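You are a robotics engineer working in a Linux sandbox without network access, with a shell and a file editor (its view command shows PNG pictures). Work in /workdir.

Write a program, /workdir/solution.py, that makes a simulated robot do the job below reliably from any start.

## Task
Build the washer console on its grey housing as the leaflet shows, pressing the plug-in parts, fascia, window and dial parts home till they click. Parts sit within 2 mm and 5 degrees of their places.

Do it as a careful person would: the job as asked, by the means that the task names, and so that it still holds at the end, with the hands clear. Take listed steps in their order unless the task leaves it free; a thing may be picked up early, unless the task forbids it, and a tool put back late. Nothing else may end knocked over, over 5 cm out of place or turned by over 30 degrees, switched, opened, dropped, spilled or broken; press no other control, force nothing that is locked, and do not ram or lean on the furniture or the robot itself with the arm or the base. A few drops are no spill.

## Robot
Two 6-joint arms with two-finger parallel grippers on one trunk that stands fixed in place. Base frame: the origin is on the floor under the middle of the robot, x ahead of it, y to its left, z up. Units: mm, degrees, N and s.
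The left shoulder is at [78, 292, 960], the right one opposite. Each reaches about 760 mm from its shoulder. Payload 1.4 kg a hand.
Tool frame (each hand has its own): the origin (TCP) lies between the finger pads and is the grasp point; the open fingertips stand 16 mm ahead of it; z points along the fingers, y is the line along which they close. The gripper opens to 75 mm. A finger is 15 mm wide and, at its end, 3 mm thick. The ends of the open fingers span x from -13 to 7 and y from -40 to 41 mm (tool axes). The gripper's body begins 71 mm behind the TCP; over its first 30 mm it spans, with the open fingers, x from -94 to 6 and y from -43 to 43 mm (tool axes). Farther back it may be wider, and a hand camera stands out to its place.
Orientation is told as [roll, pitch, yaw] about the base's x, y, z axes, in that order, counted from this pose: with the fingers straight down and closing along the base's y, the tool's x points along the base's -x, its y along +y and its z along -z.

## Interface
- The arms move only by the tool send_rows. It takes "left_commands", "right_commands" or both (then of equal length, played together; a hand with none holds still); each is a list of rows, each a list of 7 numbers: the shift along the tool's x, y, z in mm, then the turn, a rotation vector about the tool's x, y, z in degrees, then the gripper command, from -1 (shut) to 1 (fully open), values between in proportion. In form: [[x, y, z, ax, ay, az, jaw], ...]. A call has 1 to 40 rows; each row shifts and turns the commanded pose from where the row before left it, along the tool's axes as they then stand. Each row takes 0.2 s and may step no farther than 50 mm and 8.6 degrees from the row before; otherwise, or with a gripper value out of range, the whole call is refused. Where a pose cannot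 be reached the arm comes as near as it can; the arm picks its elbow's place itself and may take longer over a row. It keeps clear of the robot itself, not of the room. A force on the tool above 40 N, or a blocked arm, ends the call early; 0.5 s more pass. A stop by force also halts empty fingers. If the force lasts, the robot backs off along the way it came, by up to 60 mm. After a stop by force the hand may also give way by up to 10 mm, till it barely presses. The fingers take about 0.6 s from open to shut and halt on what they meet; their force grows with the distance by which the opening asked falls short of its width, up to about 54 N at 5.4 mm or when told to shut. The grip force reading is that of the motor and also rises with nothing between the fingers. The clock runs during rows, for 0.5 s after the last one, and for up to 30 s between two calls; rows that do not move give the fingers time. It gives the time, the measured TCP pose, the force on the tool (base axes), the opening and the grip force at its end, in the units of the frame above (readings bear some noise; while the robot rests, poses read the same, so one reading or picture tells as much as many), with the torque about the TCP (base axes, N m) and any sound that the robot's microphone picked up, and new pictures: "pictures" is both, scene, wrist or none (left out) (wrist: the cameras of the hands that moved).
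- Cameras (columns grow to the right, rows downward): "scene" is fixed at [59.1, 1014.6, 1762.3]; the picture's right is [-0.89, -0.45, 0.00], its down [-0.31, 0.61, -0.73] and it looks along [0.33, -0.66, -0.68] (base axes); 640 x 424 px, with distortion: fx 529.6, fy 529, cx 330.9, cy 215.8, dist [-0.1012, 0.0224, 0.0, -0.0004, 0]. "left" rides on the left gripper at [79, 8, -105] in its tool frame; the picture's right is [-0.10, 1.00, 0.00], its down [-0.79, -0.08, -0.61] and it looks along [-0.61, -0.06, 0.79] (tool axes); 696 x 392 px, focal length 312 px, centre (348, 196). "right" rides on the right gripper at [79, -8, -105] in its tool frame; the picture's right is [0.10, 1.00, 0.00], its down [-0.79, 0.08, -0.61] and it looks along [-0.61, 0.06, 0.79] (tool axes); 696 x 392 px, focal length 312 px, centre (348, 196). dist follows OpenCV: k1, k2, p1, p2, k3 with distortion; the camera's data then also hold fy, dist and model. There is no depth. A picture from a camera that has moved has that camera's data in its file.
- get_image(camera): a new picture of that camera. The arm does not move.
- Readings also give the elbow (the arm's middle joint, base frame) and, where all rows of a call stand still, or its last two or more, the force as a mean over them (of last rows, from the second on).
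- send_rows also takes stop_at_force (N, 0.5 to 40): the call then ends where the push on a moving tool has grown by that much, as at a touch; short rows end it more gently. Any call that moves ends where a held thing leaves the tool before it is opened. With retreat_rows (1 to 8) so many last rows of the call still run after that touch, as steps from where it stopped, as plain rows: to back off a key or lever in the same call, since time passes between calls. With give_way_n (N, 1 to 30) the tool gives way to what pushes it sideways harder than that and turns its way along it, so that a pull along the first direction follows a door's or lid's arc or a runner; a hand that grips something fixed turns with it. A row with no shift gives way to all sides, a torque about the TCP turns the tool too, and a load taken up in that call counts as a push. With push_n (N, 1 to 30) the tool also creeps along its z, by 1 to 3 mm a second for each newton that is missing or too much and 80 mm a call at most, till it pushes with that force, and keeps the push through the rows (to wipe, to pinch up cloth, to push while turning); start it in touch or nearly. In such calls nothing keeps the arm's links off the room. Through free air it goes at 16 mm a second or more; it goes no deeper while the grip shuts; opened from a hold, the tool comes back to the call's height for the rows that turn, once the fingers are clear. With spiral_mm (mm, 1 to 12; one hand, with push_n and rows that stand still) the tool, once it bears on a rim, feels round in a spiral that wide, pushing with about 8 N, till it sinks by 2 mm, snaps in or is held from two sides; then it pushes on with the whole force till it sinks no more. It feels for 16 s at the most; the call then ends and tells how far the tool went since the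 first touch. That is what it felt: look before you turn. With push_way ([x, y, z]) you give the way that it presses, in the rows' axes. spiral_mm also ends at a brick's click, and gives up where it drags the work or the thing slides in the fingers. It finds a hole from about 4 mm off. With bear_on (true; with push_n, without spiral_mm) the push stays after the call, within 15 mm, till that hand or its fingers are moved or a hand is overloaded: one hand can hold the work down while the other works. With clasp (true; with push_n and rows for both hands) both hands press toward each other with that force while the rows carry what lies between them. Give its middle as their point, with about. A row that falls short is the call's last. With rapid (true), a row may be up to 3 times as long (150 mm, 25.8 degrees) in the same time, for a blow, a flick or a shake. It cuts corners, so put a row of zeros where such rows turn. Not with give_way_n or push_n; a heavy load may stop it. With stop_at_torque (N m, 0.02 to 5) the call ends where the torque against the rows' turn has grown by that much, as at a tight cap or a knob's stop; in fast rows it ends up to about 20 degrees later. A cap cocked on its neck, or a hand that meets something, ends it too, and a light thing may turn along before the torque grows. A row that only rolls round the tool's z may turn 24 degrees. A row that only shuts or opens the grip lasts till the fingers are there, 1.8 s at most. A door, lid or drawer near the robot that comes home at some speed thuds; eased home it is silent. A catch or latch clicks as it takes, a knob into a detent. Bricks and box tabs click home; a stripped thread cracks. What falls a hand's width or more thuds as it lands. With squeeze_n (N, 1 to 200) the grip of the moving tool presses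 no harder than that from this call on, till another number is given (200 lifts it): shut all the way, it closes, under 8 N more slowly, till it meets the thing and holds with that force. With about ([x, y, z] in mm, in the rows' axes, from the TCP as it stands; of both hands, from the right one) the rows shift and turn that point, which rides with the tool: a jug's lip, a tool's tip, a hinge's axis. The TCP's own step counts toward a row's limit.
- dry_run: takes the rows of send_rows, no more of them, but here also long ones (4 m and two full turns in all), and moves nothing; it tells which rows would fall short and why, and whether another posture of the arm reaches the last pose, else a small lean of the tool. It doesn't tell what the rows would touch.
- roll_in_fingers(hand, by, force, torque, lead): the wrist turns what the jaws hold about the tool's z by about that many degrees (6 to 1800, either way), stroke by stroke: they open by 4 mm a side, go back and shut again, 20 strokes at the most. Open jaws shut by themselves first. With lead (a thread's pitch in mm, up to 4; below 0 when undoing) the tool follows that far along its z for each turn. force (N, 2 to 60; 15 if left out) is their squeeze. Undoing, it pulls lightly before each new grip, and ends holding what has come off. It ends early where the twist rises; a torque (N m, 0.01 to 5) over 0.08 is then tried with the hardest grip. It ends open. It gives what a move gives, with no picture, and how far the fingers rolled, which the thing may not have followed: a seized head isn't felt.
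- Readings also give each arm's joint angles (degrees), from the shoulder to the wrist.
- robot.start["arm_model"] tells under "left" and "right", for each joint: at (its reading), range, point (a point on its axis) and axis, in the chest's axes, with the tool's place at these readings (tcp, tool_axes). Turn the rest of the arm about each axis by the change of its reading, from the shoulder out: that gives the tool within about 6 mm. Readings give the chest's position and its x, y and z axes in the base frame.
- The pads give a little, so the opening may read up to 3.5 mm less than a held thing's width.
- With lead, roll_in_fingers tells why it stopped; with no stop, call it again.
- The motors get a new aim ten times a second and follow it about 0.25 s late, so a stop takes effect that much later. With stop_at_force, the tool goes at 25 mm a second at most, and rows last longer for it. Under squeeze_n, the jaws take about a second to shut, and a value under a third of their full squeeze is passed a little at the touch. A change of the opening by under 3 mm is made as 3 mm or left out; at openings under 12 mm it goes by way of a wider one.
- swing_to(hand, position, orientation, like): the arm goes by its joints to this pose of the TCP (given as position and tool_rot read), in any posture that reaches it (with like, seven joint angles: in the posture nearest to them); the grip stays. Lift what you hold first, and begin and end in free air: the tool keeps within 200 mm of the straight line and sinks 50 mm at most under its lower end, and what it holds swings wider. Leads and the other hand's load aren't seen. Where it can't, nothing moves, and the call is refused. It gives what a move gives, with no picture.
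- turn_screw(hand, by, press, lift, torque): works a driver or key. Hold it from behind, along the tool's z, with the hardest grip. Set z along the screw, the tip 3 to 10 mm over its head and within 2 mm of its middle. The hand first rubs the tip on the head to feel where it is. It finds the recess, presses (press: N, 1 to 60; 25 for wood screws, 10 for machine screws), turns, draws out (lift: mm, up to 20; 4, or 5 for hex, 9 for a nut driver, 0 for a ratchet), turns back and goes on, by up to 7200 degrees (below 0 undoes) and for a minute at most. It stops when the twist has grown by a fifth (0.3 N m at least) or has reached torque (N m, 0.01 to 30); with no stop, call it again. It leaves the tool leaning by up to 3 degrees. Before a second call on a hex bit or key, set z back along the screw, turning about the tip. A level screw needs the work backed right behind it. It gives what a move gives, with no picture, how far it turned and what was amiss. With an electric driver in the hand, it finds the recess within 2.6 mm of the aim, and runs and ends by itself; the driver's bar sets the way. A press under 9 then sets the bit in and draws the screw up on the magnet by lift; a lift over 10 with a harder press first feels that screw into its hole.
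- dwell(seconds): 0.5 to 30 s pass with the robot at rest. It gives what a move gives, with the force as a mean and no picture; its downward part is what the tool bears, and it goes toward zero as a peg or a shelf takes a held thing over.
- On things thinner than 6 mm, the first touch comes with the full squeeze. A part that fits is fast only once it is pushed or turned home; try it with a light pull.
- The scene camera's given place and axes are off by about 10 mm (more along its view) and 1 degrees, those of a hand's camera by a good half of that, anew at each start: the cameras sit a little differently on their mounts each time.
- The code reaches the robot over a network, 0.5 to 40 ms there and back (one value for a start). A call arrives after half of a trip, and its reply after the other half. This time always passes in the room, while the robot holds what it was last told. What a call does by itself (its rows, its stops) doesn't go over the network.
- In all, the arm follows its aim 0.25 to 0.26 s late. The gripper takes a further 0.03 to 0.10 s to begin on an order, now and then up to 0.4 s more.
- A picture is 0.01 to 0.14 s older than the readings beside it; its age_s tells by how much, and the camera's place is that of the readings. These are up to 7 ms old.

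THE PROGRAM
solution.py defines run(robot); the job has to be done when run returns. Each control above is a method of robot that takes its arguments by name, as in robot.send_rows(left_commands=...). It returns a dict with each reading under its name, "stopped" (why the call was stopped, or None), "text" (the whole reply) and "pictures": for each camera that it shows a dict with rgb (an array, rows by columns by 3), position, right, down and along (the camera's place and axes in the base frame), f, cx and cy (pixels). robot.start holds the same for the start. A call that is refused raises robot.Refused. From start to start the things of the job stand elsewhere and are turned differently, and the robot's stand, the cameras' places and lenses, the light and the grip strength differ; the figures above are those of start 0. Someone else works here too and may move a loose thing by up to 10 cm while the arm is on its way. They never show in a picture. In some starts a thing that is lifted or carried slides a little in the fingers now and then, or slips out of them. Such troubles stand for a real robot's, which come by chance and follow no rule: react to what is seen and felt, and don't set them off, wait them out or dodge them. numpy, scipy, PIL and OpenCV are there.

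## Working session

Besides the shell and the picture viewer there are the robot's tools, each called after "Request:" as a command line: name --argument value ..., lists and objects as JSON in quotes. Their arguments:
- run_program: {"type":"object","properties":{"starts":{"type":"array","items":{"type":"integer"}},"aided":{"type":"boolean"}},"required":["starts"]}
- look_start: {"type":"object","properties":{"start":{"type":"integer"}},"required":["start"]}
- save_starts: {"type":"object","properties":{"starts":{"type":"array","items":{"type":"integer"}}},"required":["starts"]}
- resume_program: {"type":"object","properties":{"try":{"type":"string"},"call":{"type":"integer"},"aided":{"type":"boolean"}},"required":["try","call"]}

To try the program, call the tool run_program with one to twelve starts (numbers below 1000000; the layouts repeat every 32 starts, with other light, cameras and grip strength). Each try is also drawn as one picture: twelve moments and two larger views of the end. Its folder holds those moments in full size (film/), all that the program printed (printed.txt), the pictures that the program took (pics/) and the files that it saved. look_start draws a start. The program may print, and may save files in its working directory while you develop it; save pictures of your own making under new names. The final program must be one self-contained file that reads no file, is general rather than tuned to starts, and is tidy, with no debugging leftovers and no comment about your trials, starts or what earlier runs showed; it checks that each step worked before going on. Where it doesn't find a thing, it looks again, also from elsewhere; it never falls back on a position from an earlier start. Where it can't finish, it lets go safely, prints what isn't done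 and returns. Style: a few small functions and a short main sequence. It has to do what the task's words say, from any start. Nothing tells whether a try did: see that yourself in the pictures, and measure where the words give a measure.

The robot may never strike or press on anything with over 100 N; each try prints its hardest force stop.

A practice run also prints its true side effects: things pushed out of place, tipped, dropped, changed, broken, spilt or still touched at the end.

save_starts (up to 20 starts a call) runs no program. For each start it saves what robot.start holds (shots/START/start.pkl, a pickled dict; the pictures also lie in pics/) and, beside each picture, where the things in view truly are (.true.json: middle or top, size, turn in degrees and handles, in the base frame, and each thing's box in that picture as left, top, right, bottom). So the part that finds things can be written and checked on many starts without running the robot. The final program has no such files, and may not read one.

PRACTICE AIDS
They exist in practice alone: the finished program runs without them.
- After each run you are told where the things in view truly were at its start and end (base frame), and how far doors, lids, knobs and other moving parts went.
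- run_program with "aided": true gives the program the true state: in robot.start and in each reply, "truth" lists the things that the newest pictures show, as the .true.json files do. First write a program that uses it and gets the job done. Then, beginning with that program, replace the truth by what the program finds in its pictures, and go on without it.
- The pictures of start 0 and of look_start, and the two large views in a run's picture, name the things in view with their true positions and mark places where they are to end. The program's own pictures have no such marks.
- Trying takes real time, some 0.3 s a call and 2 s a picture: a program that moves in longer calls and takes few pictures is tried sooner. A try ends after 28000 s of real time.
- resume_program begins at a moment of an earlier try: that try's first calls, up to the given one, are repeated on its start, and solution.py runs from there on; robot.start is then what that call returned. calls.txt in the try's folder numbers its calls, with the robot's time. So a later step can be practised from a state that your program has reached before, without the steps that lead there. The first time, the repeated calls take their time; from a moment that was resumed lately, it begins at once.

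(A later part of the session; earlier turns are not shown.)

```bash
cd /workdir; cat src/f_plan.py src/g_see.py src/h_calib.py
```

```text
# ---------------------------------------------------------------- room to move, and plans

ROBOT = Body([box(0, 0, 332, 860, 797, 856), box(0, 0, 130, 400, 700, 1300),
              disc(60, 300, 110, 700, 1000), disc(60, -300, 110, 700, 1000)], np.eye(4))
CORNER, CELLS = np.array([-200, -1000]), np.array([1300, 2000])


def widened(cells, by):
    return cv2.dilate(cells, cv2.getStructuringElement(cv2.MORPH_ELLIPSE, (2 * by + 1, 2 * by + 1)))


def cell_of(points):
    return tuple(np.moveaxis(np.clip((points[..., :2] - CORNER + 0.5).astype(int), 0, CELLS - 1), -1, 0))


def heights(body):
    """The cells under a body, and its height over each."""
    if not np.array_equal(getattr(body, "measured_at", None), body.pose):
        x, y = cell_of(body.corners())
        cells = slice(max(x.min() - 1, 0), x.max() + 2), slice(max(y.min() - 1, 0), y.max() + 2)
        grid = np.stack(np.meshgrid(*[np.arange(n)[s] for n, s in zip(CELLS, cells)], indexing="ij"), -1) + CORNER
        eye = np.r_[grid.mean((0, 1)), 9e4]
        rays = unit(np.c_[grid.reshape(-1, 2), np.full(grid.size // 2, TABLE)] - eye)
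        body.measured_at = body.pose.copy()
        body.heights = cells, (eye[2] + cast([body], eye, rays)[0] * rays[:, 2]).reshape(grid.shape[:2])
    return body.heights


class Relief:
    """How high the things stand over each square millimetre of the table."""

    def __init__(self, bodies):
        self.top = np.full(CELLS, TABLE, np.float32)
        for cells, height in map(heights, [ROBOT, *bodies]):
            self.top[cells] = np.maximum(self.top[cells], height)
        self.widened = functools.cache(functools.partial(widened, self.top))

    def room(self, poses, points, by):
        """For each pose, how far its points stay above all that stands within `by` of them."""
        out = [np.zeros(0)]
        for some in np.split(poses, range(500, len(poses), 500)):
            at = points.astype(np.float32) @ some[:, :3, :3].transpose(0, 2, 1).astype(np.float32) + some[:, None, :3, 3]
            out.append((at[..., 2] - self.widened(by)[cell_of(at)]).min(1))
        return np.concatenate(out)


def leeway(arm, poses):
    """How many degrees the joints keep from their ends. The arm's spare reach and the wrist's way to the body count too."""
    poses = inv(arm.stand()) @ poses
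    q, wrist = joints(arm.sign, poses), poses[..., :3, 3] - poses[..., :3, :3] @ WRIST_TO_TCP
    off_body = np.maximum(wrist[..., 0] - 234 + 0.5 * lean(poses), np.abs(wrist[..., 1]) - 490) / 3
    bent = q[..., 2] - STRAIGHT
    reach = np.where(bent > 0, (264 + FOREARM) * (1 - np.cos(np.radians(bent / 2))), bent)
    spare = np.minimum(q - arm.flaws[:6] - LOW, HIGH - q + arm.flaws[:6]).min(-1)
    return np.minimum(spare, np.minimum(off_body, 0.75 * reach - 1))


def lean(poses):
    return np.degrees(np.arccos(np.clip(-poses[..., 2, 2], -1, 1)))


def awkwardness(arm, relief, poses, openings, lift=50):
    """A cost for working at each tool pose: inf where the arm can't reach it or the hand would touch something."""
    cost = np.full(len(poses), np.inf)
    fair = np.flatnonzero((lean(poses) < 63) & (np.abs(poses[:, 2, 1]) < 0.45))
    spare = np.minimum(leeway(arm, poses[fair]), leeway(arm, raised(poses[fair], lift)))
    for opening in np.unique(openings):
        chosen = (spare > 3) & (openings[fair] == opening)
        some, (close, sparse) = fair[chosen], hand_points(opening)
        tips, rest = relief.room(poses[some], close, 1), relief.room(poses[some], sparse, 9)
        cramped = 0.3 * (relief.room(poses[some], close, 3) < 0.5) + 0.3 * np.exp(-tips / 1.5) + np.exp(-rest.clip(0) / 6)
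        blind = 0.5 * (relief.room(poses[some], np.linspace(arm.mount[:3, 3], 0, 12)[:-3], 3) < 0)
        cost[some] = np.where((tips > 0.4) & (rest > 3.5), cramped + blind + 0.5 * np.exp(-spare[chosen] / 8), np.inf)
    for pose, weight in arm.setbacks:
        apart = (poses - pose)[:, :3] / [0.4, 0.4, 0.4, 25]
        cost += weight * np.exp(-np.sum(apart ** 2, axis=(1, 2)))
    return cost


def has_room(world, arm, place):
    """Whether the arm can bring the part that it holds to `place`."""
    tool, relief = (place @ inv(arm.in_hand))[None], Relief([thing for thing in world.things if thing is not arm.held])
    close, sparse = hand_points(round(arm.width))
    return leeway(arm, tool)[0] > -1 and relief.room(tool, close, 0)[0] > -2.5 and relief.room(tool, sparse, 3)[0] > -1


def standing(part):
    """A part's pose when it is moved straight down to the table."""
    return raised(part.pose, TABLE - part.corners()[:, 2].min())


def resting(relief, part):
    """A part's pose when it is moved straight down onto what lies under it."""
    return raised(part.pose, -relief.room(part.pose[None], part.kind.surface, 0)[0])


def headroom(relief, kind, place):
    """How far above its place a part keeps well clear of all that stands near."""
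    return max(kind.entry + 20, 16 + kind.radius / 12 - relief.room(place[None], kind.surface, 6)[0])


@functools.cache
def grasps(kind):
    """The ways to hold a kind of part: the tool's poses in the part's frame, the widths, and a cost for each."""
    found, part = [], Body(kind.solids, np.eye(4))
    for (x, y, z, width, way, depth), spin in itertools.product(kind.grips, (90, -90)[:1 + (kind.turns == 1)]):
        points = np.vstack(hand_points(width + 4))
        for tilt in range(-180, 180, 5):
            pose = shift(x, y, z) @ turn(2, way + spin) @ turn(1, -tilt) @ DOWN @ shift(-1, 0, depth - 16)
            if part.distance(apply(pose, points)).min() > 0.5:
                found.append((pose, width, 0.3 / depth + 0.002 * width))
    return [np.array(column) for column in zip(*found)]


Move = collections.namedtuple("Move", "arm grasp width pick put final")


def ways_to_hold(arms, relief, kind, pose, slack):
    """For each arm and grasp: its cost with the part at `pose`, and the part's pose in its best turn about z."""
    holds, widths, _ = grasps(kind)
    upright = abs(pose[2, 2]) > 0.98
    count = kind.turns if upright else min(kind.turns, 2)
    turned = np.array([pose @ turn(2, 360 * i / count) for i in range(count)])
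    tools, openings = (turned[:, None] @ holds).reshape(-1, 4, 4), np.tile(np.minimum(widths + slack, 75), count)
    lift = max(50, headroom(relief, kind, pose))
    cost = np.hstack([(awkwardness(arm, relief, tools, openings, lift) + (lean(tools) / 90) ** 2).reshape(count, -1) for arm in arms])
    return cost.min(0), turned[cost.argmin(0)]


def free_poses(world, relief, kind, levels):
    """Poses on bare table, spread over the reach of both arms, for a part that lies as in one of the poses `levels`."""
    room = ndimage.distance_transform_edt(((relief.top <= TABLE) & world.bare)[::4, ::4]) * 4
    poses = []
    for x, y, level in itertools.product((260, 380, 500), (-450, -300, -150, 0, 150, 300, 450), levels):
        near = np.array([(x + dx, y + dy) for dx in range(-60, 61, 12) for dy in range(-72, 73, 12)])
        for yaw in range(0, 360 // kind.turns if abs(level[2, 2]) > 0.98 else 360, 30):
            pose = turn(2, yaw) @ shift(*-apply(level, kind.middle)[:2]) @ level
            free = room[tuple(i // 4 for i in cell_of(near[:, None] + apply(pose, kind.surface[::7])[:, :2]))].min(1)
            if free.max() > 16:
                poses.append(shift(*near[np.argmax(np.minimum(free, 48) - 0.1 * length(near - (x, y)))]) @ pose)
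    return np.reshape(poses, (-1, 4, 4))


def places_aside(world, relief, part):
    """Poses on bare table for a part, tilted as it is."""
    poses = free_poses(world, relief, part.kind, [standing(part)])
    return np.vstack([poses @ turn(2, yaw) for yaw in np.linspace(0, 360, part.kind.turns if abs(part.pose[2, 2]) > 0.98 else 1, endpoint=False)])


def pinches(part):
    """Tool poses all around the top of a part, the widths between the pads there, and a cost for each."""
    points = apply(part.pose, part.kind.surface)
    middle = np.r_[part.middle()[:2], max(points[:, 2].mean(), points[:, 2].max() - 16)]
    found = []
    for yaw, roll, leaning, depth in itertools.product(range(0, 360, 15), (-15, 0, 15), range(-30, 61, 10), (0, 3, 6)):
        tool = shift(*middle) @ turn(2, heading(part.pose[:3, 0]) + yaw) @ turn(0, roll) @ turn(1, -leaning) @ DOWN @ shift(-1, 0, depth - 16)
        x, y, z = apply(inv(tool), points).T
        y = y[(np.abs(x) < 8) & (z < 16.5)]
        if len(y) and np.ptp(y) < 69:
            flat = min(np.mean(y < y.min() + 1), np.mean(y > y.max() - 1))
            found.append((tool @ shift(y=(y.min() + y.max()) / 2), round(np.ptp(y)), np.ptp(y) / 30 + abs(roll) / 20 - depth / 12 - flat ** 0.5))
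    return [np.array(column) for column in zip(*found)]


def rough_move(world, part, relief):
    """A move that only brings a part to a better spot, held across its middle in any way that the hand can."""
    tools, widths, skew = pinches(part)
    cost = np.array([awkwardness(arm, relief, tools, np.minimum(widths + 9, 75)) + skew for arm in world.arms])
    puts = places_aside(world, relief, part)
    for side, number in zip(*np.unravel_index(np.argsort(cost, axis=None)[:60], cost.shape)):
        arm, grasp, opening = world.arms[side], inv(part.pose) @ tools[number], min(widths[number] + 9, 75)
        if np.isfinite(cost[side, number]) and part.distance(apply(tools[number], hand_points(opening)[0])).min() > 0.5:
            worth = awkwardness(arm, relief, puts @ grasp, np.full(len(puts), opening))
            worth += np.abs(length(puts[:, :2, 3] - [60, 300 * arm.sign]) - 380) / 150
            if np.isfinite(worth.min(initial=np.inf)):
                return Move(arm, grasp, widths[number], part.pose, puts[worth.argmin()], False)
    raise Trouble(f"no way to take the {part.name}")


def next_move(world, part, goal):
    """The first move on the best way to `goal`: straight there, or to a bare spot where the part is taken anew."""
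    kind, arms = part.kind, world.arms
    relief = Relief([thing for thing in world.things if thing is not part])
    holds, widths, grasp_cost = grasps(kind)
    first, picks = ways_to_hold(arms, relief, kind, part.pose, 9)
    to_go, puts = ways_to_hold(arms, relief, kind, raised(goal, kind.loose), 4)
    to_go, final = 2 * to_go + np.tile(grasp_cost, 2), np.ones(len(first), bool)
    levels = [raised(rest, TABLE) for rest in kind.rests]
    if (first + to_go).min() > 1.5 and len(stops := free_poses(world, relief, kind, levels)):
        cost, poses = (np.array(a) for a in zip(*[ways_to_hold(arms, relief, kind, stop, 9) for stop in stops]))
        detour = np.array([length(stop[:3, 3] - part.middle()) + length((stop - goal)[:3, 3]) for stop in stops]) / 3000
        for _ in range(4):
            through = cost + ((cost + to_go).min(1) + 1 + detour)[:, None] + np.tile(grasp_cost, 2)
            better = np.flatnonzero(through.min(0) < to_go)
            to_go[better], final[better] = through.min(0)[better], False
            puts[better] = poses[through.argmin(0)[better], better]
    best = np.argmin(first + to_go)
    if not np.isfinite(first[best] + to_go[best]):
        return rough_move(world, part, relief)
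    side, number = divmod(best, len(holds))
    return Move(arms[side], holds[number], widths[number], picks[best], puts[best], final[best])


def way_to_poke(world, part, point):
    """The arm, its pose and the opening with which the fingertips press best on the top of a part."""
    relief, top = Relief([thing for thing in world.things if thing is not part]), apply(part.pose, (*point, part.kind.height))
    width = part.kind.grips[0][3] if part.kind.turns == ROUND else min(grip[3] for grip in part.kind.grips)
    opening = round(min(0.68 * width, width - 10))
    tools = np.array([hand_pose(top, yaw, leaning) @ shift(-1 - 5 * np.sign(leaning), 0, -16)
                      for yaw in range(0, 360, 15) for leaning in range(-20, 50, 10)])
    cost = np.array([awkwardness(arm, relief, tools, np.full(len(tools), opening)) + (lean(tools) / 60) ** 2 for arm in world.arms])
    if not np.isfinite(cost.min()):
        raise Trouble(f"no way to press the {part.name}")
    side, number = np.unravel_index(cost.argmin(), cost.shape)
    return world.arms[side], tools[number], opening


def hand_pose(position, yaw=0, leaning=0):
    return shift(*position) @ turn(2, yaw) @ turn(1, -leaning) @ DOWN


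def ready_pose(arm, way, out=330, z=900):
    """The hand over the table, `out` from the arm's foot along the heading `way`."""
    return shift(60, 300 * arm.sign) @ turn(2, way) @ hand_pose((out, 0, z))


def route(arm, relief, stations):
    """Poses through the stations, by the joints' shortest way, lifted over what stands there. None if it can't be."""
    stand = arm.stand()
    angles = joints(arm.sign, inv(stand) @ np.array(stations))
    path = stand @ np.array([links(arm.sign, q)[-1] for a, b in itertools.pairwise(angles)
                             for q in np.linspace(a, b, int(np.abs(b - a).max() / 2.5) + 2)])
    close, sparse = hand_points(round(arm.width))
    points = np.vstack([close[::5], sparse] + ([apply(arm.in_hand, skin(arm.held.solids, 15))] if arm.held else []))
    margin = 20 + (arm.held.kind.radius / 8 if arm.held else 0)
    lift = ndimage.maximum_filter1d((margin - relief.room(path, points, 18)).clip(0, 170), 5)
    for _ in range(14):
        lifted = path + lift[:, None, None] * (shift(z=1) - np.eye(4))
        lift *= np.where(leeway(arm, lifted) > -3, 1, 0.87)
    if np.min(relief.room(lifted[2:-2], points, 6), initial=99) < 4 or leeway(arm, lifted[2:]).min(initial=0) < -6:
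        return None
    return [lifted[0]] * 2 * int(lift[0] > 0) + [*lifted[:-1:3]] + [lifted[-1]] * (1 + 2 * int(lift[-1] > 0)) + [stations[-1]]


def clear_route(world, arm, pose):
    """Poses that take the hand to `pose` over the things and clear of the other arm."""
    other, here = world.other(arm), arm.tool()
    relief = Relief([thing for thing in world.things if thing is not arm.held])
    ways = [-arm.sign * joints(arm.sign, end)[0] for end in (arm.told, pose)]
    least = min(15, arm.gap(here, other) - 3)
    for by_way_of in ([], [ready_pose(arm, np.mean(ways), 380)], [ready_pose(arm, way, 380) for way in ways],
                      [ready_pose(arm, way, 260, 940) for way in ways]):
        path = route(arm, relief, [here, *by_way_of, pose])
        if path and min(arm.gap(step, other) for step in path) > least and arm.can_follow(path):
            return path
    raise Trouble(f"no clear way for the {arm.side} arm")


def travel(world, arm, pose):
    """Takes the hand to a pose. The other arm goes out of the way first, unless it holds something."""
    if not world.other(arm).held:
        with contextlib.suppress(Trouble):
            park(world, world.other(arm))
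    if length((arm.tool() - pose)[:3, 3]) > 80:
        arm.drift = np.eye(4)
    arm.glide(clear_route(world, arm, pose))


def park(world, arm):
    pose = ready_pose(arm, 50 * arm.sign, 280, 920)
    if length((arm.tool() - pose)[:3, 3]) > 30:
        arm.drift = np.eye(4)
        arm.glide(clear_route(world, arm, pose))


def viewpoints(world, arm, point, ups, outs=(120, 150, 190, 240, 300, 380)):
    """Poses of the hand, clear of the things, in which its camera shows a point; and the camera's places."""
    eyes = point + np.array([(out * np.cos(a), out * np.sin(a), up) for a in np.radians(range(0, 360, 15)) for out in outs for up in ups])
    stances = [hand_pose((0, 0, 0), yaw, leaning) @ shift(*-arm.mount[:3, 3]) for yaw in range(-36, 37, 12) for leaning in range(-20, 51, 10)]
    poses = (np.array([shift(*eye) @ turn(2, heading(point - eye)) for eye in eyes])[:, None] @ stances).reshape(-1, 4, 4)
    eyes = np.repeat(eyes, len(stances), axis=0)
    x, y, z = np.einsum("nji,nj->in", (poses @ arm.mount)[:, :3, :3], point - eyes)
    across, down = np.abs(x / z), y / z
    fair = np.flatnonzero((across < 0.8) & (down > -0.42) & (down < np.clip(across - 0.35, -0.15, 0.3)) & (leeway(arm, poses) > 6))
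    relief = Relief([thing for thing in world.things if thing is not world.other(arm).held])
    fair = fair[relief.room(poses[fair], np.vstack(hand_points(8))[::3], 20) > 25]
    fair = fair[np.argsort(across[fair])]
    return poses[fair], eyes[fair]


def watch_poses(world, arm, holder, place):
    """Poses from which `arm` sees well, from the side, how the other arm's load meets its place. The best come first."""
    part, work = holder.held, place @ inv(holder.in_hand)
    marks = apply(raised(place, part.kind.entry), part.kind.foot)
    bodies = [thing for thing in world.things if thing is not part]
    bodies += [Body(finger_solids(holder.width) + PALM, raised(work, part.kind.entry)), Body(part.solids, raised(place, part.kind.entry))]
    poses, eyes = viewpoints(world, arm, marks.mean(0), (115, 150, 200))
    sights, own = marks.mean(0) - eyes, unit(marks.mean(0) - (work @ holder.mount)[:3, 3])
    worth = length(np.cross(unit(sights), own)) * length(unit(sights)[:, :2]) ** 0.5 / length(sights)
    found = {}
    for number in np.argsort(-worth, kind="stable"):
        if len(found) > 2 and worth[number] < max(seen for seen, _ in found.values()):
            break
        eye, to = tuple(eyes[number]), marks - eyes[number]
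        if eye not in found and min(arm.gap(poses[number], holder, raised(work, up)) for up in (0, 50)) > 25:
            shown = cast(bodies, eyes[number], unit(to))[0] > length(to) - 2 * part.kind.foot_size
            found[eye] = worth[number] * (shown.mean() + 0.1), poses[number]
    return [pose for _, pose in sorted(found.values(), key=lambda pair: -pair[0])]


# ---------------------------------------------------------------- keeping track of the things

HAND_DOUBT = np.array([1.5, 1.5, 1.5, 0.3, 0.3, 0.3])
GRIP_DOUBT = np.array([1.2, 0.4, 0.8, 1, 3, 1])


class World:
    """The arms, the things, and where the table has been seen bare."""

    def __init__(self, robot):
        self.arms = [Arm(robot, side) for side in ("left", "right")]
        self.things, self.table, self.bare = [], np.zeros(CELLS, bool), np.zeros(CELLS, bool)

    def other(self, arm):
        return self.arms[arm is self.arms[0]]

    def named(self, name):
        return [thing for thing in self.things if thing.name == name]

    def group(self, thing):
        """A thing and all that is built onto it."""
        return [thing] + [each for part in self.things if part.host is thing for each in self.group(part)]

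    def freedom(self, thing):
        """How a thing may differ from what is known of it."""
        for arm in self.arms:
            if arm.held is thing:
                return Free([thing], GRIP_DOUBT, arm.tool())
        seated = np.r_[0.3, 0.3, 0.4, np.full(3, 10 / thing.kind.radius)]
        return Free(self.group(thing), seated if thing.host else lying_doubt(thing), shift(*thing.middle()))


def lying_doubt(thing):
    swing = 60 / thing.kind.radius
    if thing.name == "board" or thing.corners()[:, 2].min() > TABLE + 5:
        return np.array([2, 2, 2, 3, 3, swing])
    return np.array([2, 2, 0.1, swing / 10, swing / 10, swing])


def in_sight(view, thing, far=600):
    points = apply(thing.pose, thing.kind.skin)
    return np.any(view.shows(view.project(points), -10) & (length(points - view.pose[:3, 3]) < far))


def outlines_in(view, things, hands=()):
    seen = [thing for thing in things if in_sight(view, thing)]
    bodies = seen + list(hands)
    outlines = [Outline(view, body, [other for other in bodies if other is not body] + [ROBOT]) for body in bodies]
    return [outline for outline in outlines if len(outline.local) > 3]


def observe(world, arms):
    """Takes a picture with each arm, and fits the hands and the things in sight. Gives the outlines."""
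    views, hands = [arm.look() for arm in arms], [Body(finger_solids(arm.width), arm.tool()) for arm in arms]
    things = [thing for thing in world.things if not thing.kind.rough]
    frees = [Free([view, hand] + [arm.held] * bool(arm.held), HAND_DOUBT, hand.pose)
             for arm, view, hand in zip(arms, views, hands)]
    frees += [world.freedom(thing) for thing in things if any(in_sight(view, thing) for view in views)]
    for reaches in ((8, 6), (5, 4), (3, 2, 2)):
        outlines = [outline for view, own in zip(views, hands)
                    for outline in outlines_in(view, things, [hand for hand in hands if hand is not own])]
        fit(outlines, frees, reaches)
    for arm, hand in zip(arms, hands):
        arm.drift = hand.pose @ inv(arm.tool_at(arm.q, arm.play))
        if arm.held:
            arm.in_hand = inv(hand.pose) @ arm.held.pose
    return outlines


def support(outlines, thing):
    """How well the pictures bear out that the thing is where it is thought to be, from 0 to 1."""
    own = [outline for outline in outlines if outline.body is thing]
    return sum(outline.support() * len(outline.local) for outline in own) / (4 + sum(len(o.local) for o in own))


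def refit(views, thing, doubt, frame, others):
    """Fits one thing to the edges in some views. Gives its support."""
    near = [body for body in others if not isinstance(body, Thing) or length(body.middle() - thing.middle()) < body.kind.radius + 80]
    free = Free([thing], doubt, frame)
    for reaches in ((5, 4, 3), (3, 2, 2)):
        outlines = [Outline(view, thing, near) for view in views]
        fit(outlines, [free], reaches)
    return support(outlines, thing)


def best_guess(world, arms, thing, guesses, doubt, frame):
    """Fits a thing to the arms' last views from each guess, and keeps the best, favouring the first. Gives its support."""
    others = [other for other in world.things if other is not thing] + [arm.hand() for arm in arms[1:] and arms]
    fits = []
    for thing.pose in guesses:
        fits.append((refit([arm.view for arm in arms], thing, doubt, frame, others) - 0.05 * bool(fits), thing.pose))
    found, thing.pose = max(fits, key=lambda pair: pair[0])
    return found


# ---------------------------------------------------------------- calibration

FLAW_DOUBT = np.array([0.3, 0.35, 0.3, 2.3, 1.1, 1.6, 0.5, 0.8, 0.8, 0.8, 0.35])


def find_mount(arm, views):
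    """Finds the camera's place on the hand from where the fingers show in its views."""
    tool, nominal = shift(z=3000) @ DOWN, usual_mount(arm.sign)
    fingers = [Body(finger_solids(view.width), tool) for view in views]
    for view in views:
        view.pose = tool @ nominal
    free, best = Free(views, np.array([6, 6, 6, 0.4, 0.4, 0.4]), tool @ shift(*nominal[:3, 3])), (0, None)
    for back in range(-15, 16, 5):
        free.nudge(np.r_[back * nominal[:3, 2], 0, 0, 0] - free.value)
        pixels, share = best_shift([Outline(views[0], fingers[0], riders=False)], 40, 2)
        best = max(best, (share, tuple(free.value[:3] - nominal[:3, :2] @ pixels * (95 - back) / views[0].focal[0])))
    free.nudge(np.r_[best[1], 0, 0, 0] - free.value)
    for reaches in ((10, 8, 6), (4, 3, 2, 2)):
        fit([Outline(view, body, riders=False) for view, body in zip(views, fingers)], [free], reaches)
    arm.mount = inv(tool) @ views[0].pose
    for view in views:
        arm.place(view)


class Flaws:
    """Lets the flaws of an arm's joints change in a fit, and its views with them."""

    def __init__(self, arm, views):
        self.arm, self.views = arm, [view for view in views if view.arm is arm]
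        self.sigma, self.value = FLAW_DOUBT, arm.flaws.copy()

    def tools(self, step):
        kept = self.arm.flaws.copy()
        self.arm.flaws += step
        poses = [self.arm.tool_at(view.q, view.play) for view in self.views]
        self.arm.flaws = kept
        return poses

    def nudge(self, step):
        for view, before, after in zip(self.views, self.tools(0), self.tools(step)):
            view.pose = after @ inv(before) @ view.pose
        self.value = self.value + step
        self.arm.flaws += step

    def motions(self):
        now, *nudged = (self.tools(step) for step in np.eye(12, 11, -1) * 0.01)
        return {view: np.array([untwist(tools[i] @ inv(now[i])) for tools in nudged]).T * 100
                for i, view in enumerate(self.views)}


def blobs(view):
    """The things that stand alone on the table: their pixels, and their hues and sizes."""
    odd = (unlike(cv2.GaussianBlur(view.hues, (0, 0), 1), BLUE_TOP) > 0.3).astype(np.uint8)
    _, labels, boxes, middles = cv2.connectedComponentsWithStats(cv2.morphologyEx(odd, cv2.MORPH_OPEN, np.ones((3, 3))))
    far = length(view.on_level(middles, TABLE) - view.pose[:3, 3])
    size = np.sqrt(boxes[:, 4]) * far / view.focal[0]
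    alone = np.flatnonzero(view.shows(boxes[:, :2], 1) & view.shows(boxes[:, :2] + boxes[:, 2:4], 0) & (size > 11) & (far < 650))
    return middles[alone], np.array([[*view.hues[labels == i].mean(0)[:2], np.log(size[i])] for i in alone]).reshape(-1, 3)


def align(arms, views):
    """Finds the joints' flaws roughly, so that like blobs of different views come to lie at the same places."""
    pixels, looks = zip(*map(blobs, views))
    source, looks = np.repeat(np.arange(len(views)), [len(some) for some in pixels]), np.vstack(looks)
    a, b = np.nonzero(source[:, None] < source)
    alike = np.exp(-0.5 * length((looks[a] - looks[b]) / ([0.1, 0.06, 0.2] + np.abs(looks[a]) * [0.2, 0.2, 0])) ** 2)
    frees = [Flaws(arm, views) for arm in arms]
    for spread in np.geomspace(60, 4, 16):
        points = np.vstack([view.on_level(some, TABLE + 10) for view, some in zip(views, pixels)])
        slope = np.vstack([view.rays(some) / view.rays(some)[:, 2:] for view, some in zip(views, pixels)])
        J = np.zeros((len(points), 3, 22))
        for free, columns in zip(frees, (slice(0, 11), slice(11, 22))):
            for view, M in free.motions().items():
                own = source == views.index(view)
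                J[own, :, columns] = M[:3] + np.cross(np.radians(M[3:].T), points[own, None]).transpose(0, 2, 1)
        J -= slope[:, :, None] * J[:, 2:]
        miss, rate = points[a] - points[b], J[a] - J[b]
        weight = alike * np.exp(-0.5 * (length(miss) / spread) ** 2) / (3 * spread ** 2)
        prior = np.tile(FLAW_DOUBT, 2) ** -2.0
        H = np.einsum("n,nij,nik->jk", weight, rate, rate) + np.diag(prior)
        g = np.einsum("n,nij,ni->j", weight, rate, miss) + prior * np.concatenate([free.value for free in frees])
        for free, step in zip(frees, np.split(np.linalg.solve(H, -g), 2)):
            free.nudge(step)
```

```bash
cd /workdir; cat src/i_find.py src/j_look.py
```

```text
# ---------------------------------------------------------------- finding things

FOUND = 0.24  # the least score of a thing that is truly there


class Scan:
    """A view made ready for searching: how far each pixel sees, and how odd it looks for what is known to be there."""

    def __init__(self, view, known):
        self.view, self.eye, self.known = view, view.pose[:3, 3], []
        pixels = np.stack(np.meshgrid(*map(np.arange, view.size)), -1)
        self.rays = view.rays(pixels.reshape(-1, 2)).reshape(*pixels.shape[:2], 3).astype(np.float32)
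        self.depth = cast([], self.eye, self.rays.reshape(-1, 3))[0].reshape(self.rays.shape[:2]).astype(np.float32)
        self.odd = unlike(view.hues, BLUE_TOP).astype(np.float32)
        hidden = cast([*view.carried(), ROBOT], self.eye, self.rays[2::4, 2::4].reshape(-1, 3))[2] >= 0
        self.depth[widened(cv2.resize(hidden.reshape(self.depth[2::4, 2::4].shape).astype(np.uint8), view.size), 8) > 0] = 0
        for thing in known:
            self.add(thing)

    def add(self, thing):
        """Takes a thing as known. Nothing is looked for on things that aren't modelled closely."""
        self.known.append(thing)
        at = self.view.project(thing.corners())
        low, high = (np.clip(end, 0, self.view.size).astype(int) for end in (at.min(0) - 8, at.max(0) + 10))
        part = slice(low[1], high[1]), slice(low[0], high[0])
        rays, depth, odd = self.rays[part], self.depth[part], self.odd[part]
        if odd.size and in_sight(self.view, thing, 2000):
            far, colour, which = (a.reshape(*odd.shape, -1) for a in cast([thing], self.eye, rays.reshape(-1, 3)))
            on = ((which[..., 0] == 0) & (far[..., 0] < depth)).astype(np.uint8)
            if thing.kind.rough:
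                depth[widened(on, 7) > 0] = 0
            else:
                depth[on > 0] = far[on > 0, 0]
                odd[on > 0] = ndimage.minimum_filter(unlike(self.view.hues[part], colour, thing.kind.vague), 3)[on > 0] * 0.8
                odd[widened(on, 2) > on] *= 0.4

    def gain(self, points, colour=None, vague=1):
        """How odd the points look, less how unlike a colour; and which of them the view shows."""
        at, to = self.view.project(points), points - self.eye
        shown = self.view.shows(at, 0) & (to @ self.view.pose[:3, 2] > 30) & (length(to) < sample(self.depth, at) + 4)
        return (sample(self.odd, at) - (0 if colour is None else unlike(sample(self.view.hues, at), colour, vague))) * shown, shown

    def worth(self, point):
        """How much the view counts for a place."""
        to = point - self.eye
        return np.abs(to[..., 2]) / length(to) * np.minimum(300 / length(to), 1) ** 2

    def match(self, thing, shifts):
        """For each shift of a thing: the gain over its outline, in square mm, and the area shown."""
        at, far = self.view.project(thing.corners()), length(thing.middle() - self.eye)
        stride = max(np.sqrt(np.prod(np.ptp(at, axis=0)) / 300), 0.8)
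        grid = np.mgrid[tuple(slice(low, high, stride) for low, high in zip(at.min(0), at.max(0)))].reshape(2, -1).T
        rays = self.view.rays(grid)
        depth, colour, which = cast([thing] + (self.known if thing.solids[0].clear else []), self.eye, rays)
        if not (which == 0).any():
            return np.zeros((2, len(shifts)))
        area = (stride * far / self.view.focal[0]) ** 2 * (rays @ self.view.pose[:3, 2]) ** 3
        on = which == 0
        return np.array(self.gain(self.eye + rays[on] * depth[on, None] + shifts[:, None], colour[on], thing.kind.vague)) @ area[on]


def fused(scans, points, *colour):
    """The mean gain at the points over all scans that show them, and how well they are shown."""
    total, weight = np.zeros((2,) + points.shape[:-1], np.float32)
    for scan in scans:
        gain, shown = scan.gain(points, *colour)
        total += gain * scan.worth(points)
        weight += shown * scan.worth(points)
    return total / (weight + 0.05), weight


def candidates(scans, kind, points, usable, count, by_colour):
    """Where on a grid of 2 mm the pictures show the colour and the size of a kind: places and headings."""
    total, (long, wide) = np.zeros(usable.shape, np.float32), np.ptp(Body(kind.solids, np.eye(4)).corners()[:, :2], axis=0)
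    colour = kind.colour * (1 if kind.large else SIDE_LIGHT ** 0.5) if by_colour else None
    total[usable] = fused(scans, points[usable], colour, kind.vague)[0]
    total = total if kind.large else total.clip(0)
    span = np.arange(-int(kind.radius / 2) - 5, int(kind.radius / 2) + 6) * 2
    offsets, yaws, fits = np.dstack(np.meshgrid(span, span, indexing="ij")), np.arange(0, 180, 3 if kind.large else 20 if long > wide + 15 else 180), []
    for yaw in yaws:
        outside = (np.abs(offsets @ turn(2, yaw)[:2, :2]) - np.array([long, wide]) / 2).max(-1)
        inside, around = outside < 0, np.abs(outside - 5) < 5
        weight = 0.7 if kind.large else 0.3 if by_colour else inside.sum() / around.sum()
        fits.append(cv2.filter2D(total, -1, inside - weight * around, borderType=cv2.BORDER_CONSTANT))
    best = np.max(fits, axis=0)
    peaks = np.argwhere((best == ndimage.maximum_filter(best, 9)) & (best > 0.15 * best.max()) & (best > 1))
    peaks = sorted(map(tuple, peaks), key=lambda peak: -best[peak])[:2 if kind.large else count]
    return [(peak, yaws[np.argmax([fitted[peak] for fitted in fits])]) for peak in peaks]


def merit(scans, thing, shifts):
    """For each shift of a thing, its mean gain and its mean area in the scans."""
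    weight = np.array([scan.worth(thing.middle()) for scan in scans])
    return np.tensordot(weight / weight.sum(), [scan.match(thing, shifts) for scan in scans], 1)


def explained(scans, thing):
    """How well a thing's outline and colours explain what is odd in the scans, from 0 to 1."""
    gain, area = merit(scans, thing, np.zeros((1, 3)))[:, 0]
    return max(gain / (area + 20), 0) ** 0.5


def turn_by_pin(scans, housing):
    """Turns the bare housing half round if its pin shows at the other end."""
    pin = np.array([(PIN[0] + x, PIN[1] + y, z) for x in range(-4, 5, 2) for y in range(-4, 5, 2) for z in (8, 11, 14)])
    poses = housing.pose, housing.pose @ turn(2, 180)
    here, there = (fused(scans, apply(pose, pin), np.multiply(KEY_COLOURS["red"], 0.7))[0].clip(0).mean() for pose in poses)
    housing.pose = poses[bool(there > here + 0.01)]


def refined(scans, thing, known, doubt=None, expected=False):
    """Fits a thing to the edges in the scans. Gives its score, from 0 to 1. Where it is expected, good edges are enough."""
    if thing.kind is KINDS["housing"]:
        turn_by_pin(scans, thing)
    edges = refit([scan.view for scan in scans], thing, lying_doubt(thing) if doubt is None else doubt, shift(*thing.middle()), known)
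    return max(explained(scans, thing), edges * expected) * (0.5 if thing.kind.rough else edges)


def best_pose(scans, sought, place, heading_seen, known, thorough):
    """The best fit of a kind of thing near a place: its score and the thing."""
    kind, tried = sought.kind, []
    around = place + UP * min(kind.height, 12) + np.array([(x, y, 0) for x in (-0.6, 0, 0.6) for y in (-0.6, 0, 0.6)]) * kind.radius
    seen = [scan.gain(around[None], kind.colour)[1].mean() * scan.worth(place) for scan in scans]
    scans = [scans[i] for i in np.argsort(seen)[::-1][:4] if seen[i] > 0.2 * max(seen)]
    shifts = np.array([(x, y, 0) for x in range(-3, 4) for y in range(-3, 4)]) * np.clip(kind.radius / 8, 1.7, 3)
    for rest in kind.rests if scans else ():
        yaws = np.arange(0, 360 / (kind.turns if abs(rest[2, 2]) > 0.98 else 1), 180 if kind.large else 10 if kind.radius > 25 else 20)
        things = [Thing(sought.name, shift(*place) @ turn(2, heading_seen + yaw) @ rest, kind) for yaw in yaws]
        gains = np.array([merit(scans, thing, shifts)[0] for thing in things])
        for number in np.argsort(-gains.max(1))[:3]:
            things[number].pose = shift(*shifts[gains[number].argmax()]) @ things[number].pose
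            tried.append((gains[number].max(), 1 if rest is kind.rests[0] else 0.85, things[number]))
    fits = [(likely * refined(scans, thing, known), thing)
            for gain, likely, thing in tried if gain > max(0, 0.7 * max(each[0] for each in tried))]
    for score, thing in sorted(fits, key=lambda pair: -pair[0])[:2 * (thorough and not kind.large)]:
        if 0.05 < score < 0.45 and min(other.distance(thing.corners()).min() for other in known) < 6:
            fits.append(leaning(scans, thing, known))
    return max(fits, key=lambda pair: pair[0], default=(0, None))


def leaning(scans, thing, known):
    """The best fit of a small thing that may lean on another: its score and the thing."""
    relief, tried = Relief(known), []
    shifts = np.array([(x, y, 0) for x in range(-2, 3) for y in range(-2, 3)]) * 2
    for way, tilt in itertools.product(range(0, 360, 45), (15, 35)):
        pose = shift(*thing.middle()) @ turn(2, way) @ turn(1, tilt) @ turn(2, -way) @ shift(*-thing.middle()) @ thing.pose
        guess = Thing(thing.name, resting(relief, Thing(thing.name, pose)))
        gains = merit(scans, guess, shifts)[0]
        guess.pose = shift(*shifts[gains.argmax()]) @ guess.pose
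        tried.append((gains.max(), guess))
    fits = [(0.85 * refined(scans, guess, known, np.array([2, 2, 2, 8, 8, 8])), guess)
            for _, guess in sorted(tried, key=lambda pair: -pair[0])[:4]]
    return max(fits, key=lambda pair: pair[0])


def fits_in(world, scans, sought, area, by_colour, thorough):
    """Scores and things: where in an area some like-sized things may be, the likeliest first."""
    known, large = scans[0].known, sought[0].kind.large
    grid = np.dstack(np.meshgrid(*[np.arange(a, b, 2.0) for a, b in zip(*area)], indexing="ij"))
    under = Relief([thing for thing in known if not (large or thing.kind.rough)])
    floor = np.dstack([grid, ndimage.median_filter(under.top[cell_of(grid)], 5)])
    usable = world.table[cell_of(grid)] & (large or fused(scans, floor + 5 * UP)[0] > 0.2)
    counts = collections.Counter(thing.name for thing in sought)
    fits = [best_pose(scans, thing, floor[cell] + lift * UP, yaw, known, thorough)
            for thing in {thing.name: thing for thing in sought}.values() for lift in thing.kind.lifts
            for cell, yaw in candidates(scans, thing.kind, floor + (lift + thing.kind.level) * UP, usable, counts[thing.name] + 3, by_colour)]
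    return sorted(fits, key=lambda pair: -pair[0])


def search_once(world, scans, names, area, by_colour=True, thorough=False):
    """Adds to the world those of some like-sized things that it finds in an area. Gives the names left."""
    found, left = [], list(names)
    for score, thing in fits_in(world, scans, [Thing(name, np.eye(4)) for name in names], area, by_colour, thorough):
        if score > FOUND and thing.name in left and not any(overlap(thing, other) for other in found):
            found.append(thing)
            left.remove(thing.name)
    world.things += found
    for scan, thing in itertools.product(scans, found):
        scan.add(thing)
    return left


def search(world, scans, names, area):
    """Looks for the large things one by one, then for the small ones as long as any turn up. Gives the names left."""
    large = sorted((name for name in names if KINDS[name].large), key=lambda name: -KINDS[name].bulk)
    missing = [name for name in large if search_once(world, scans, [name], area)]
    small, before = [name for name in names if name not in large], []
    while small and small != before:
        before = small
        for by_colour, thorough in ((True, False), (True, True), (False, True)):
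            if small == before:
                small = search_once(world, scans, small, area, by_colour, thorough)
    return missing + small


def overlap(a, b):
    return min(a.distance(b.middle()[None])[0], b.distance(a.middle()[None])[0]) < 2


def map_table(world, scans):
    """Notes where the table top is, and where it is bare."""
    grid = np.dstack([*np.meshgrid(*[np.arange(0, n, 4) + c for n, c in zip(CELLS, CORNER)], indexing="ij"), np.full(CELLS // 4, TABLE)])
    odd, weight = fused(scans, grid)
    bare = cv2.morphologyEx(((odd < 0.4) & (weight > 0.05)).astype(np.uint8), cv2.MORPH_OPEN, np.ones((5, 5)))
    _, labels, sizes, _ = cv2.connectedComponentsWithStats(bare)
    wide = np.argwhere(np.isin(labels, 1 + np.flatnonzero(sizes[1:, 4] > 0.1 * sizes[1:, 4].max())))
    table = cv2.fillConvexPoly(np.zeros_like(bare), cv2.boxPoints(cv2.minAreaRect(wide[:, ::-1].astype(np.int32))).astype(np.int32), 1)
    world.table, world.bare = (np.kron(cells, np.ones((4, 4))) > 0 for cells in (cv2.erode(table, np.ones((5, 5))), bare & table))


def adjust(world, views):
    """Fits the joints' flaws and the things to all the views at once."""
    things = [thing for thing in world.things if not thing.kind.rough]
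    for reaches in ((6, 5, 4), (4, 3, 3), (3, 2, 2)):
        frees = [Flaws(arm, views) for arm in world.arms] + [Free([thing], lying_doubt(thing) * [8, 8, 1, 1, 1, 8], shift(*thing.middle())) for thing in things]
        frees += [Free([view], np.array([0.4, 0.4, 0.4, 0.1, 0.1, 0.1]), view.pose) for view in views]
        fit([outline for view in views for outline in outlines_in(view, things)], frees, reaches)
        for view in views:
            view.arm.place(view)


# ---------------------------------------------------------------- looking over the table

NAMES = [step[0] for step in STEPS] + ["housing", "plug tray", "dial tray", "board rest", "leaflet", "bin"]
WHOLE = (170, -720), (1060, 720)
# The left hand's poses, mirrored for the right: the arm's heading, how far out, height, yaw and lean.
SURVEY = [(0, 200, 900, 0, -20), (0, 280, 950, -30, 0), (20, 440, 900, -90, -20), (-20, 440, 900, -60, 0),
          (-35, 330, 860, 0, 40), (-20, 440, 1000, 30, 20), (0, 360, 950, 30, 0), (0, 360, 950, 90, -20),
          (-20, 360, 950, 90, -20)]


def survey(world):
    """Looks over the table with both hands, calibrates the arms by what they see, and finds the things."""
    views = [arm.look(fresh=False) for arm in world.arms]
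    for arm in world.arms[::-1]:
        park(world, arm)
    for arm in world.arms:
        arm.jaw = NARROW
        for way, out, z, yaw, leaning in SURVEY:
            with contextlib.suppress(Trouble):
                travel(world, arm, shift(60, 300 * arm.sign) @ turn(2, way * arm.sign) @ hand_pose((out, 0, z), yaw * arm.sign, leaning))
                views.append(arm.look())
        park(world, arm)
        find_mount(arm, [view for view in views if view.arm is arm])
    align(world.arms, views)
    for large in (True, False):
        map_table(world, [Scan(view, []) for view in views])
        search(world, [Scan(view, world.things) for view in views], [name for name in NAMES if KINDS[name].large == large], WHOLE)
        adjust(world, views)
    if unknown(world):
        look_for(world, unknown(world), sweep(world))
    taken_soon = Relief([thing for thing in world.things if thing.kind.grips and thing.name != "board"]).top
    world.bare |= world.table & (widened(np.uint8(taken_soon > TABLE), 14) > 0)


def look_around(world, point, up, count=3):
    """Views of a point from about `up` above it and from different sides, by the nearer of the free hands."""
    views = []
    for arm in sorted(world.arms, key=lambda arm: -arm.sign * point[1]):
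        if views or arm.held:
            continue
        poses, eyes = viewpoints(world, arm, point, (up, up + 50), (60, 110, 160, 220, 300, 380))
        sights, arm.jaw = unit(eyes - point), NARROW
        worth = sights[:, 2] ** 0.5 / length(eyes - point)
        for _ in range(count + 3):
            if len(views) == count or not worth.any():
                break
            best = worth.argmax()
            worth *= np.minimum(length(sights - sights[best]) / 0.9, 1)
            with contextlib.suppress(Trouble):
                travel(world, arm, poses[best])
                observe(world, [arm])
                views.append(arm.view)
    return views


def sweep(world):
    """Close views of the whole table."""
    return [view for y in (-480, -290, -100, 100, 290, 480) for x in (280, 470, 660)
            for view in look_around(world, np.array([x, y, TABLE]), 200, 1)]


def look_for(world, names, views):
    """Searches some views for things that are not known yet."""
    if views:
        search(world, [Scan(view, world.things) for view in views], names, WHOLE)


def unknown(world):
    """The names of the parts that haven't been found."""
    wanted = collections.Counter(NAMES[:len(STEPS) + 1])
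    return list((wanted - collections.Counter(thing.name for thing in world.things)).elements())


def topmost(world, thing):
    """The large thing that shows best of a thing and what is built onto it."""
    return max((each for each in world.group(thing) if each is thing or each.kind.bulk > 5000), key=lambda each: each.middle()[2])


def as_one(group):
    """A single thing with the shape of a thing and all that is built onto it."""
    base = group[0]
    solids = [solid.moved(apply(inv(base.pose), each.pose[:3, 3])) for each in group for solid in each.solids]
    return Thing(base.name, base.pose, Kind(solids, base.kind.colour) if group[1:] else base.kind)


def find_again(world, thing):
    """Finds a thing anew, with all that is built onto it: where it was, else farther off, else anywhere."""
    group, views = world.group(thing), []
    known = [other for other in world.things if other not in group]
    for up, reach in ((140, 30), (240, 160), (None, 0)):
        same = as_one(group)
        views += look_around(world, same.middle(), up + same.kind.radius / 2) if up else sweep(world)
        scans = [Scan(view, known) for view in views]
        area = same.middle()[:2] + np.array([[-1], [1]]) * (reach + same.kind.radius) if up else WHOLE
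        fits = [(refined(scans, same, known, expected=True) if scans else 0, same)]
        for by_colour in (True, False):
            if scans and max(score for score, _ in fits) < (FOUND + 0.1 if same.kind.large or not by_colour else 1):
                fits += fits_in(world, scans, [same], area, by_colour, True)
        score, found = max(fits, key=lambda pair: pair[0])
        if score > FOUND:
            move = found.pose @ inv(thing.pose)
            for each in group:
                each.pose = move @ each.pose
            return
    raise Lost(f"the {thing.name} can't be found")


def check_there(world, arm, thing):
    """Looks at a loose thing, and gives up on it if it is not where it was."""
    outlines = observe(world, [arm])
    shown = sum(len(outline.local) for outline in outlines if outline.body is thing) > 25
    share = explained([Scan(arm.view, [other for other in world.things if other is not thing])], thing)
    if shown and share + support(outlines, thing) < 0.7:
        raise Trouble(f"the {thing.name} has moved")


def check_load(world, eyes):
    """Looks at what the first of the arms holds, and finds it anew if it has slid in the fingers."""
    arm, part = eyes[0], eyes[0].held
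    outlines = observe(world, eyes)
    tool, swing = arm.tool(), min(12, 250 / part.kind.radius)
    guesses = [tool @ shift(5 * x, 0, 5 * z) @ turn(1, swing * pitch) @ arm.in_hand
               for x, z, pitch in itertools.product((0, -1, 1), repeat=3)]
    before = part.pose
    best_guess(world, eyes, part, guesses, GRIP_DOUBT * [2, 1, 2, 1, 2, 1], tool)
    if misfit(part, before).max() > 1.5:
        arm.in_hand = inv(tool) @ part.pose
        return observe(world, eyes)
    part.pose = before
    return outlines


def misfit(part, place):
    """How far a part's foot is beside its place and above it, at the worst."""
    foot = part.kind.foot
    off = apply(inv(place) @ part.pose, foot) - foot
    return np.array([length(off[:, :2].mean(0) if part.kind.turns == ROUND else off[:, :2]).max(), off[:, 2].max()])
```

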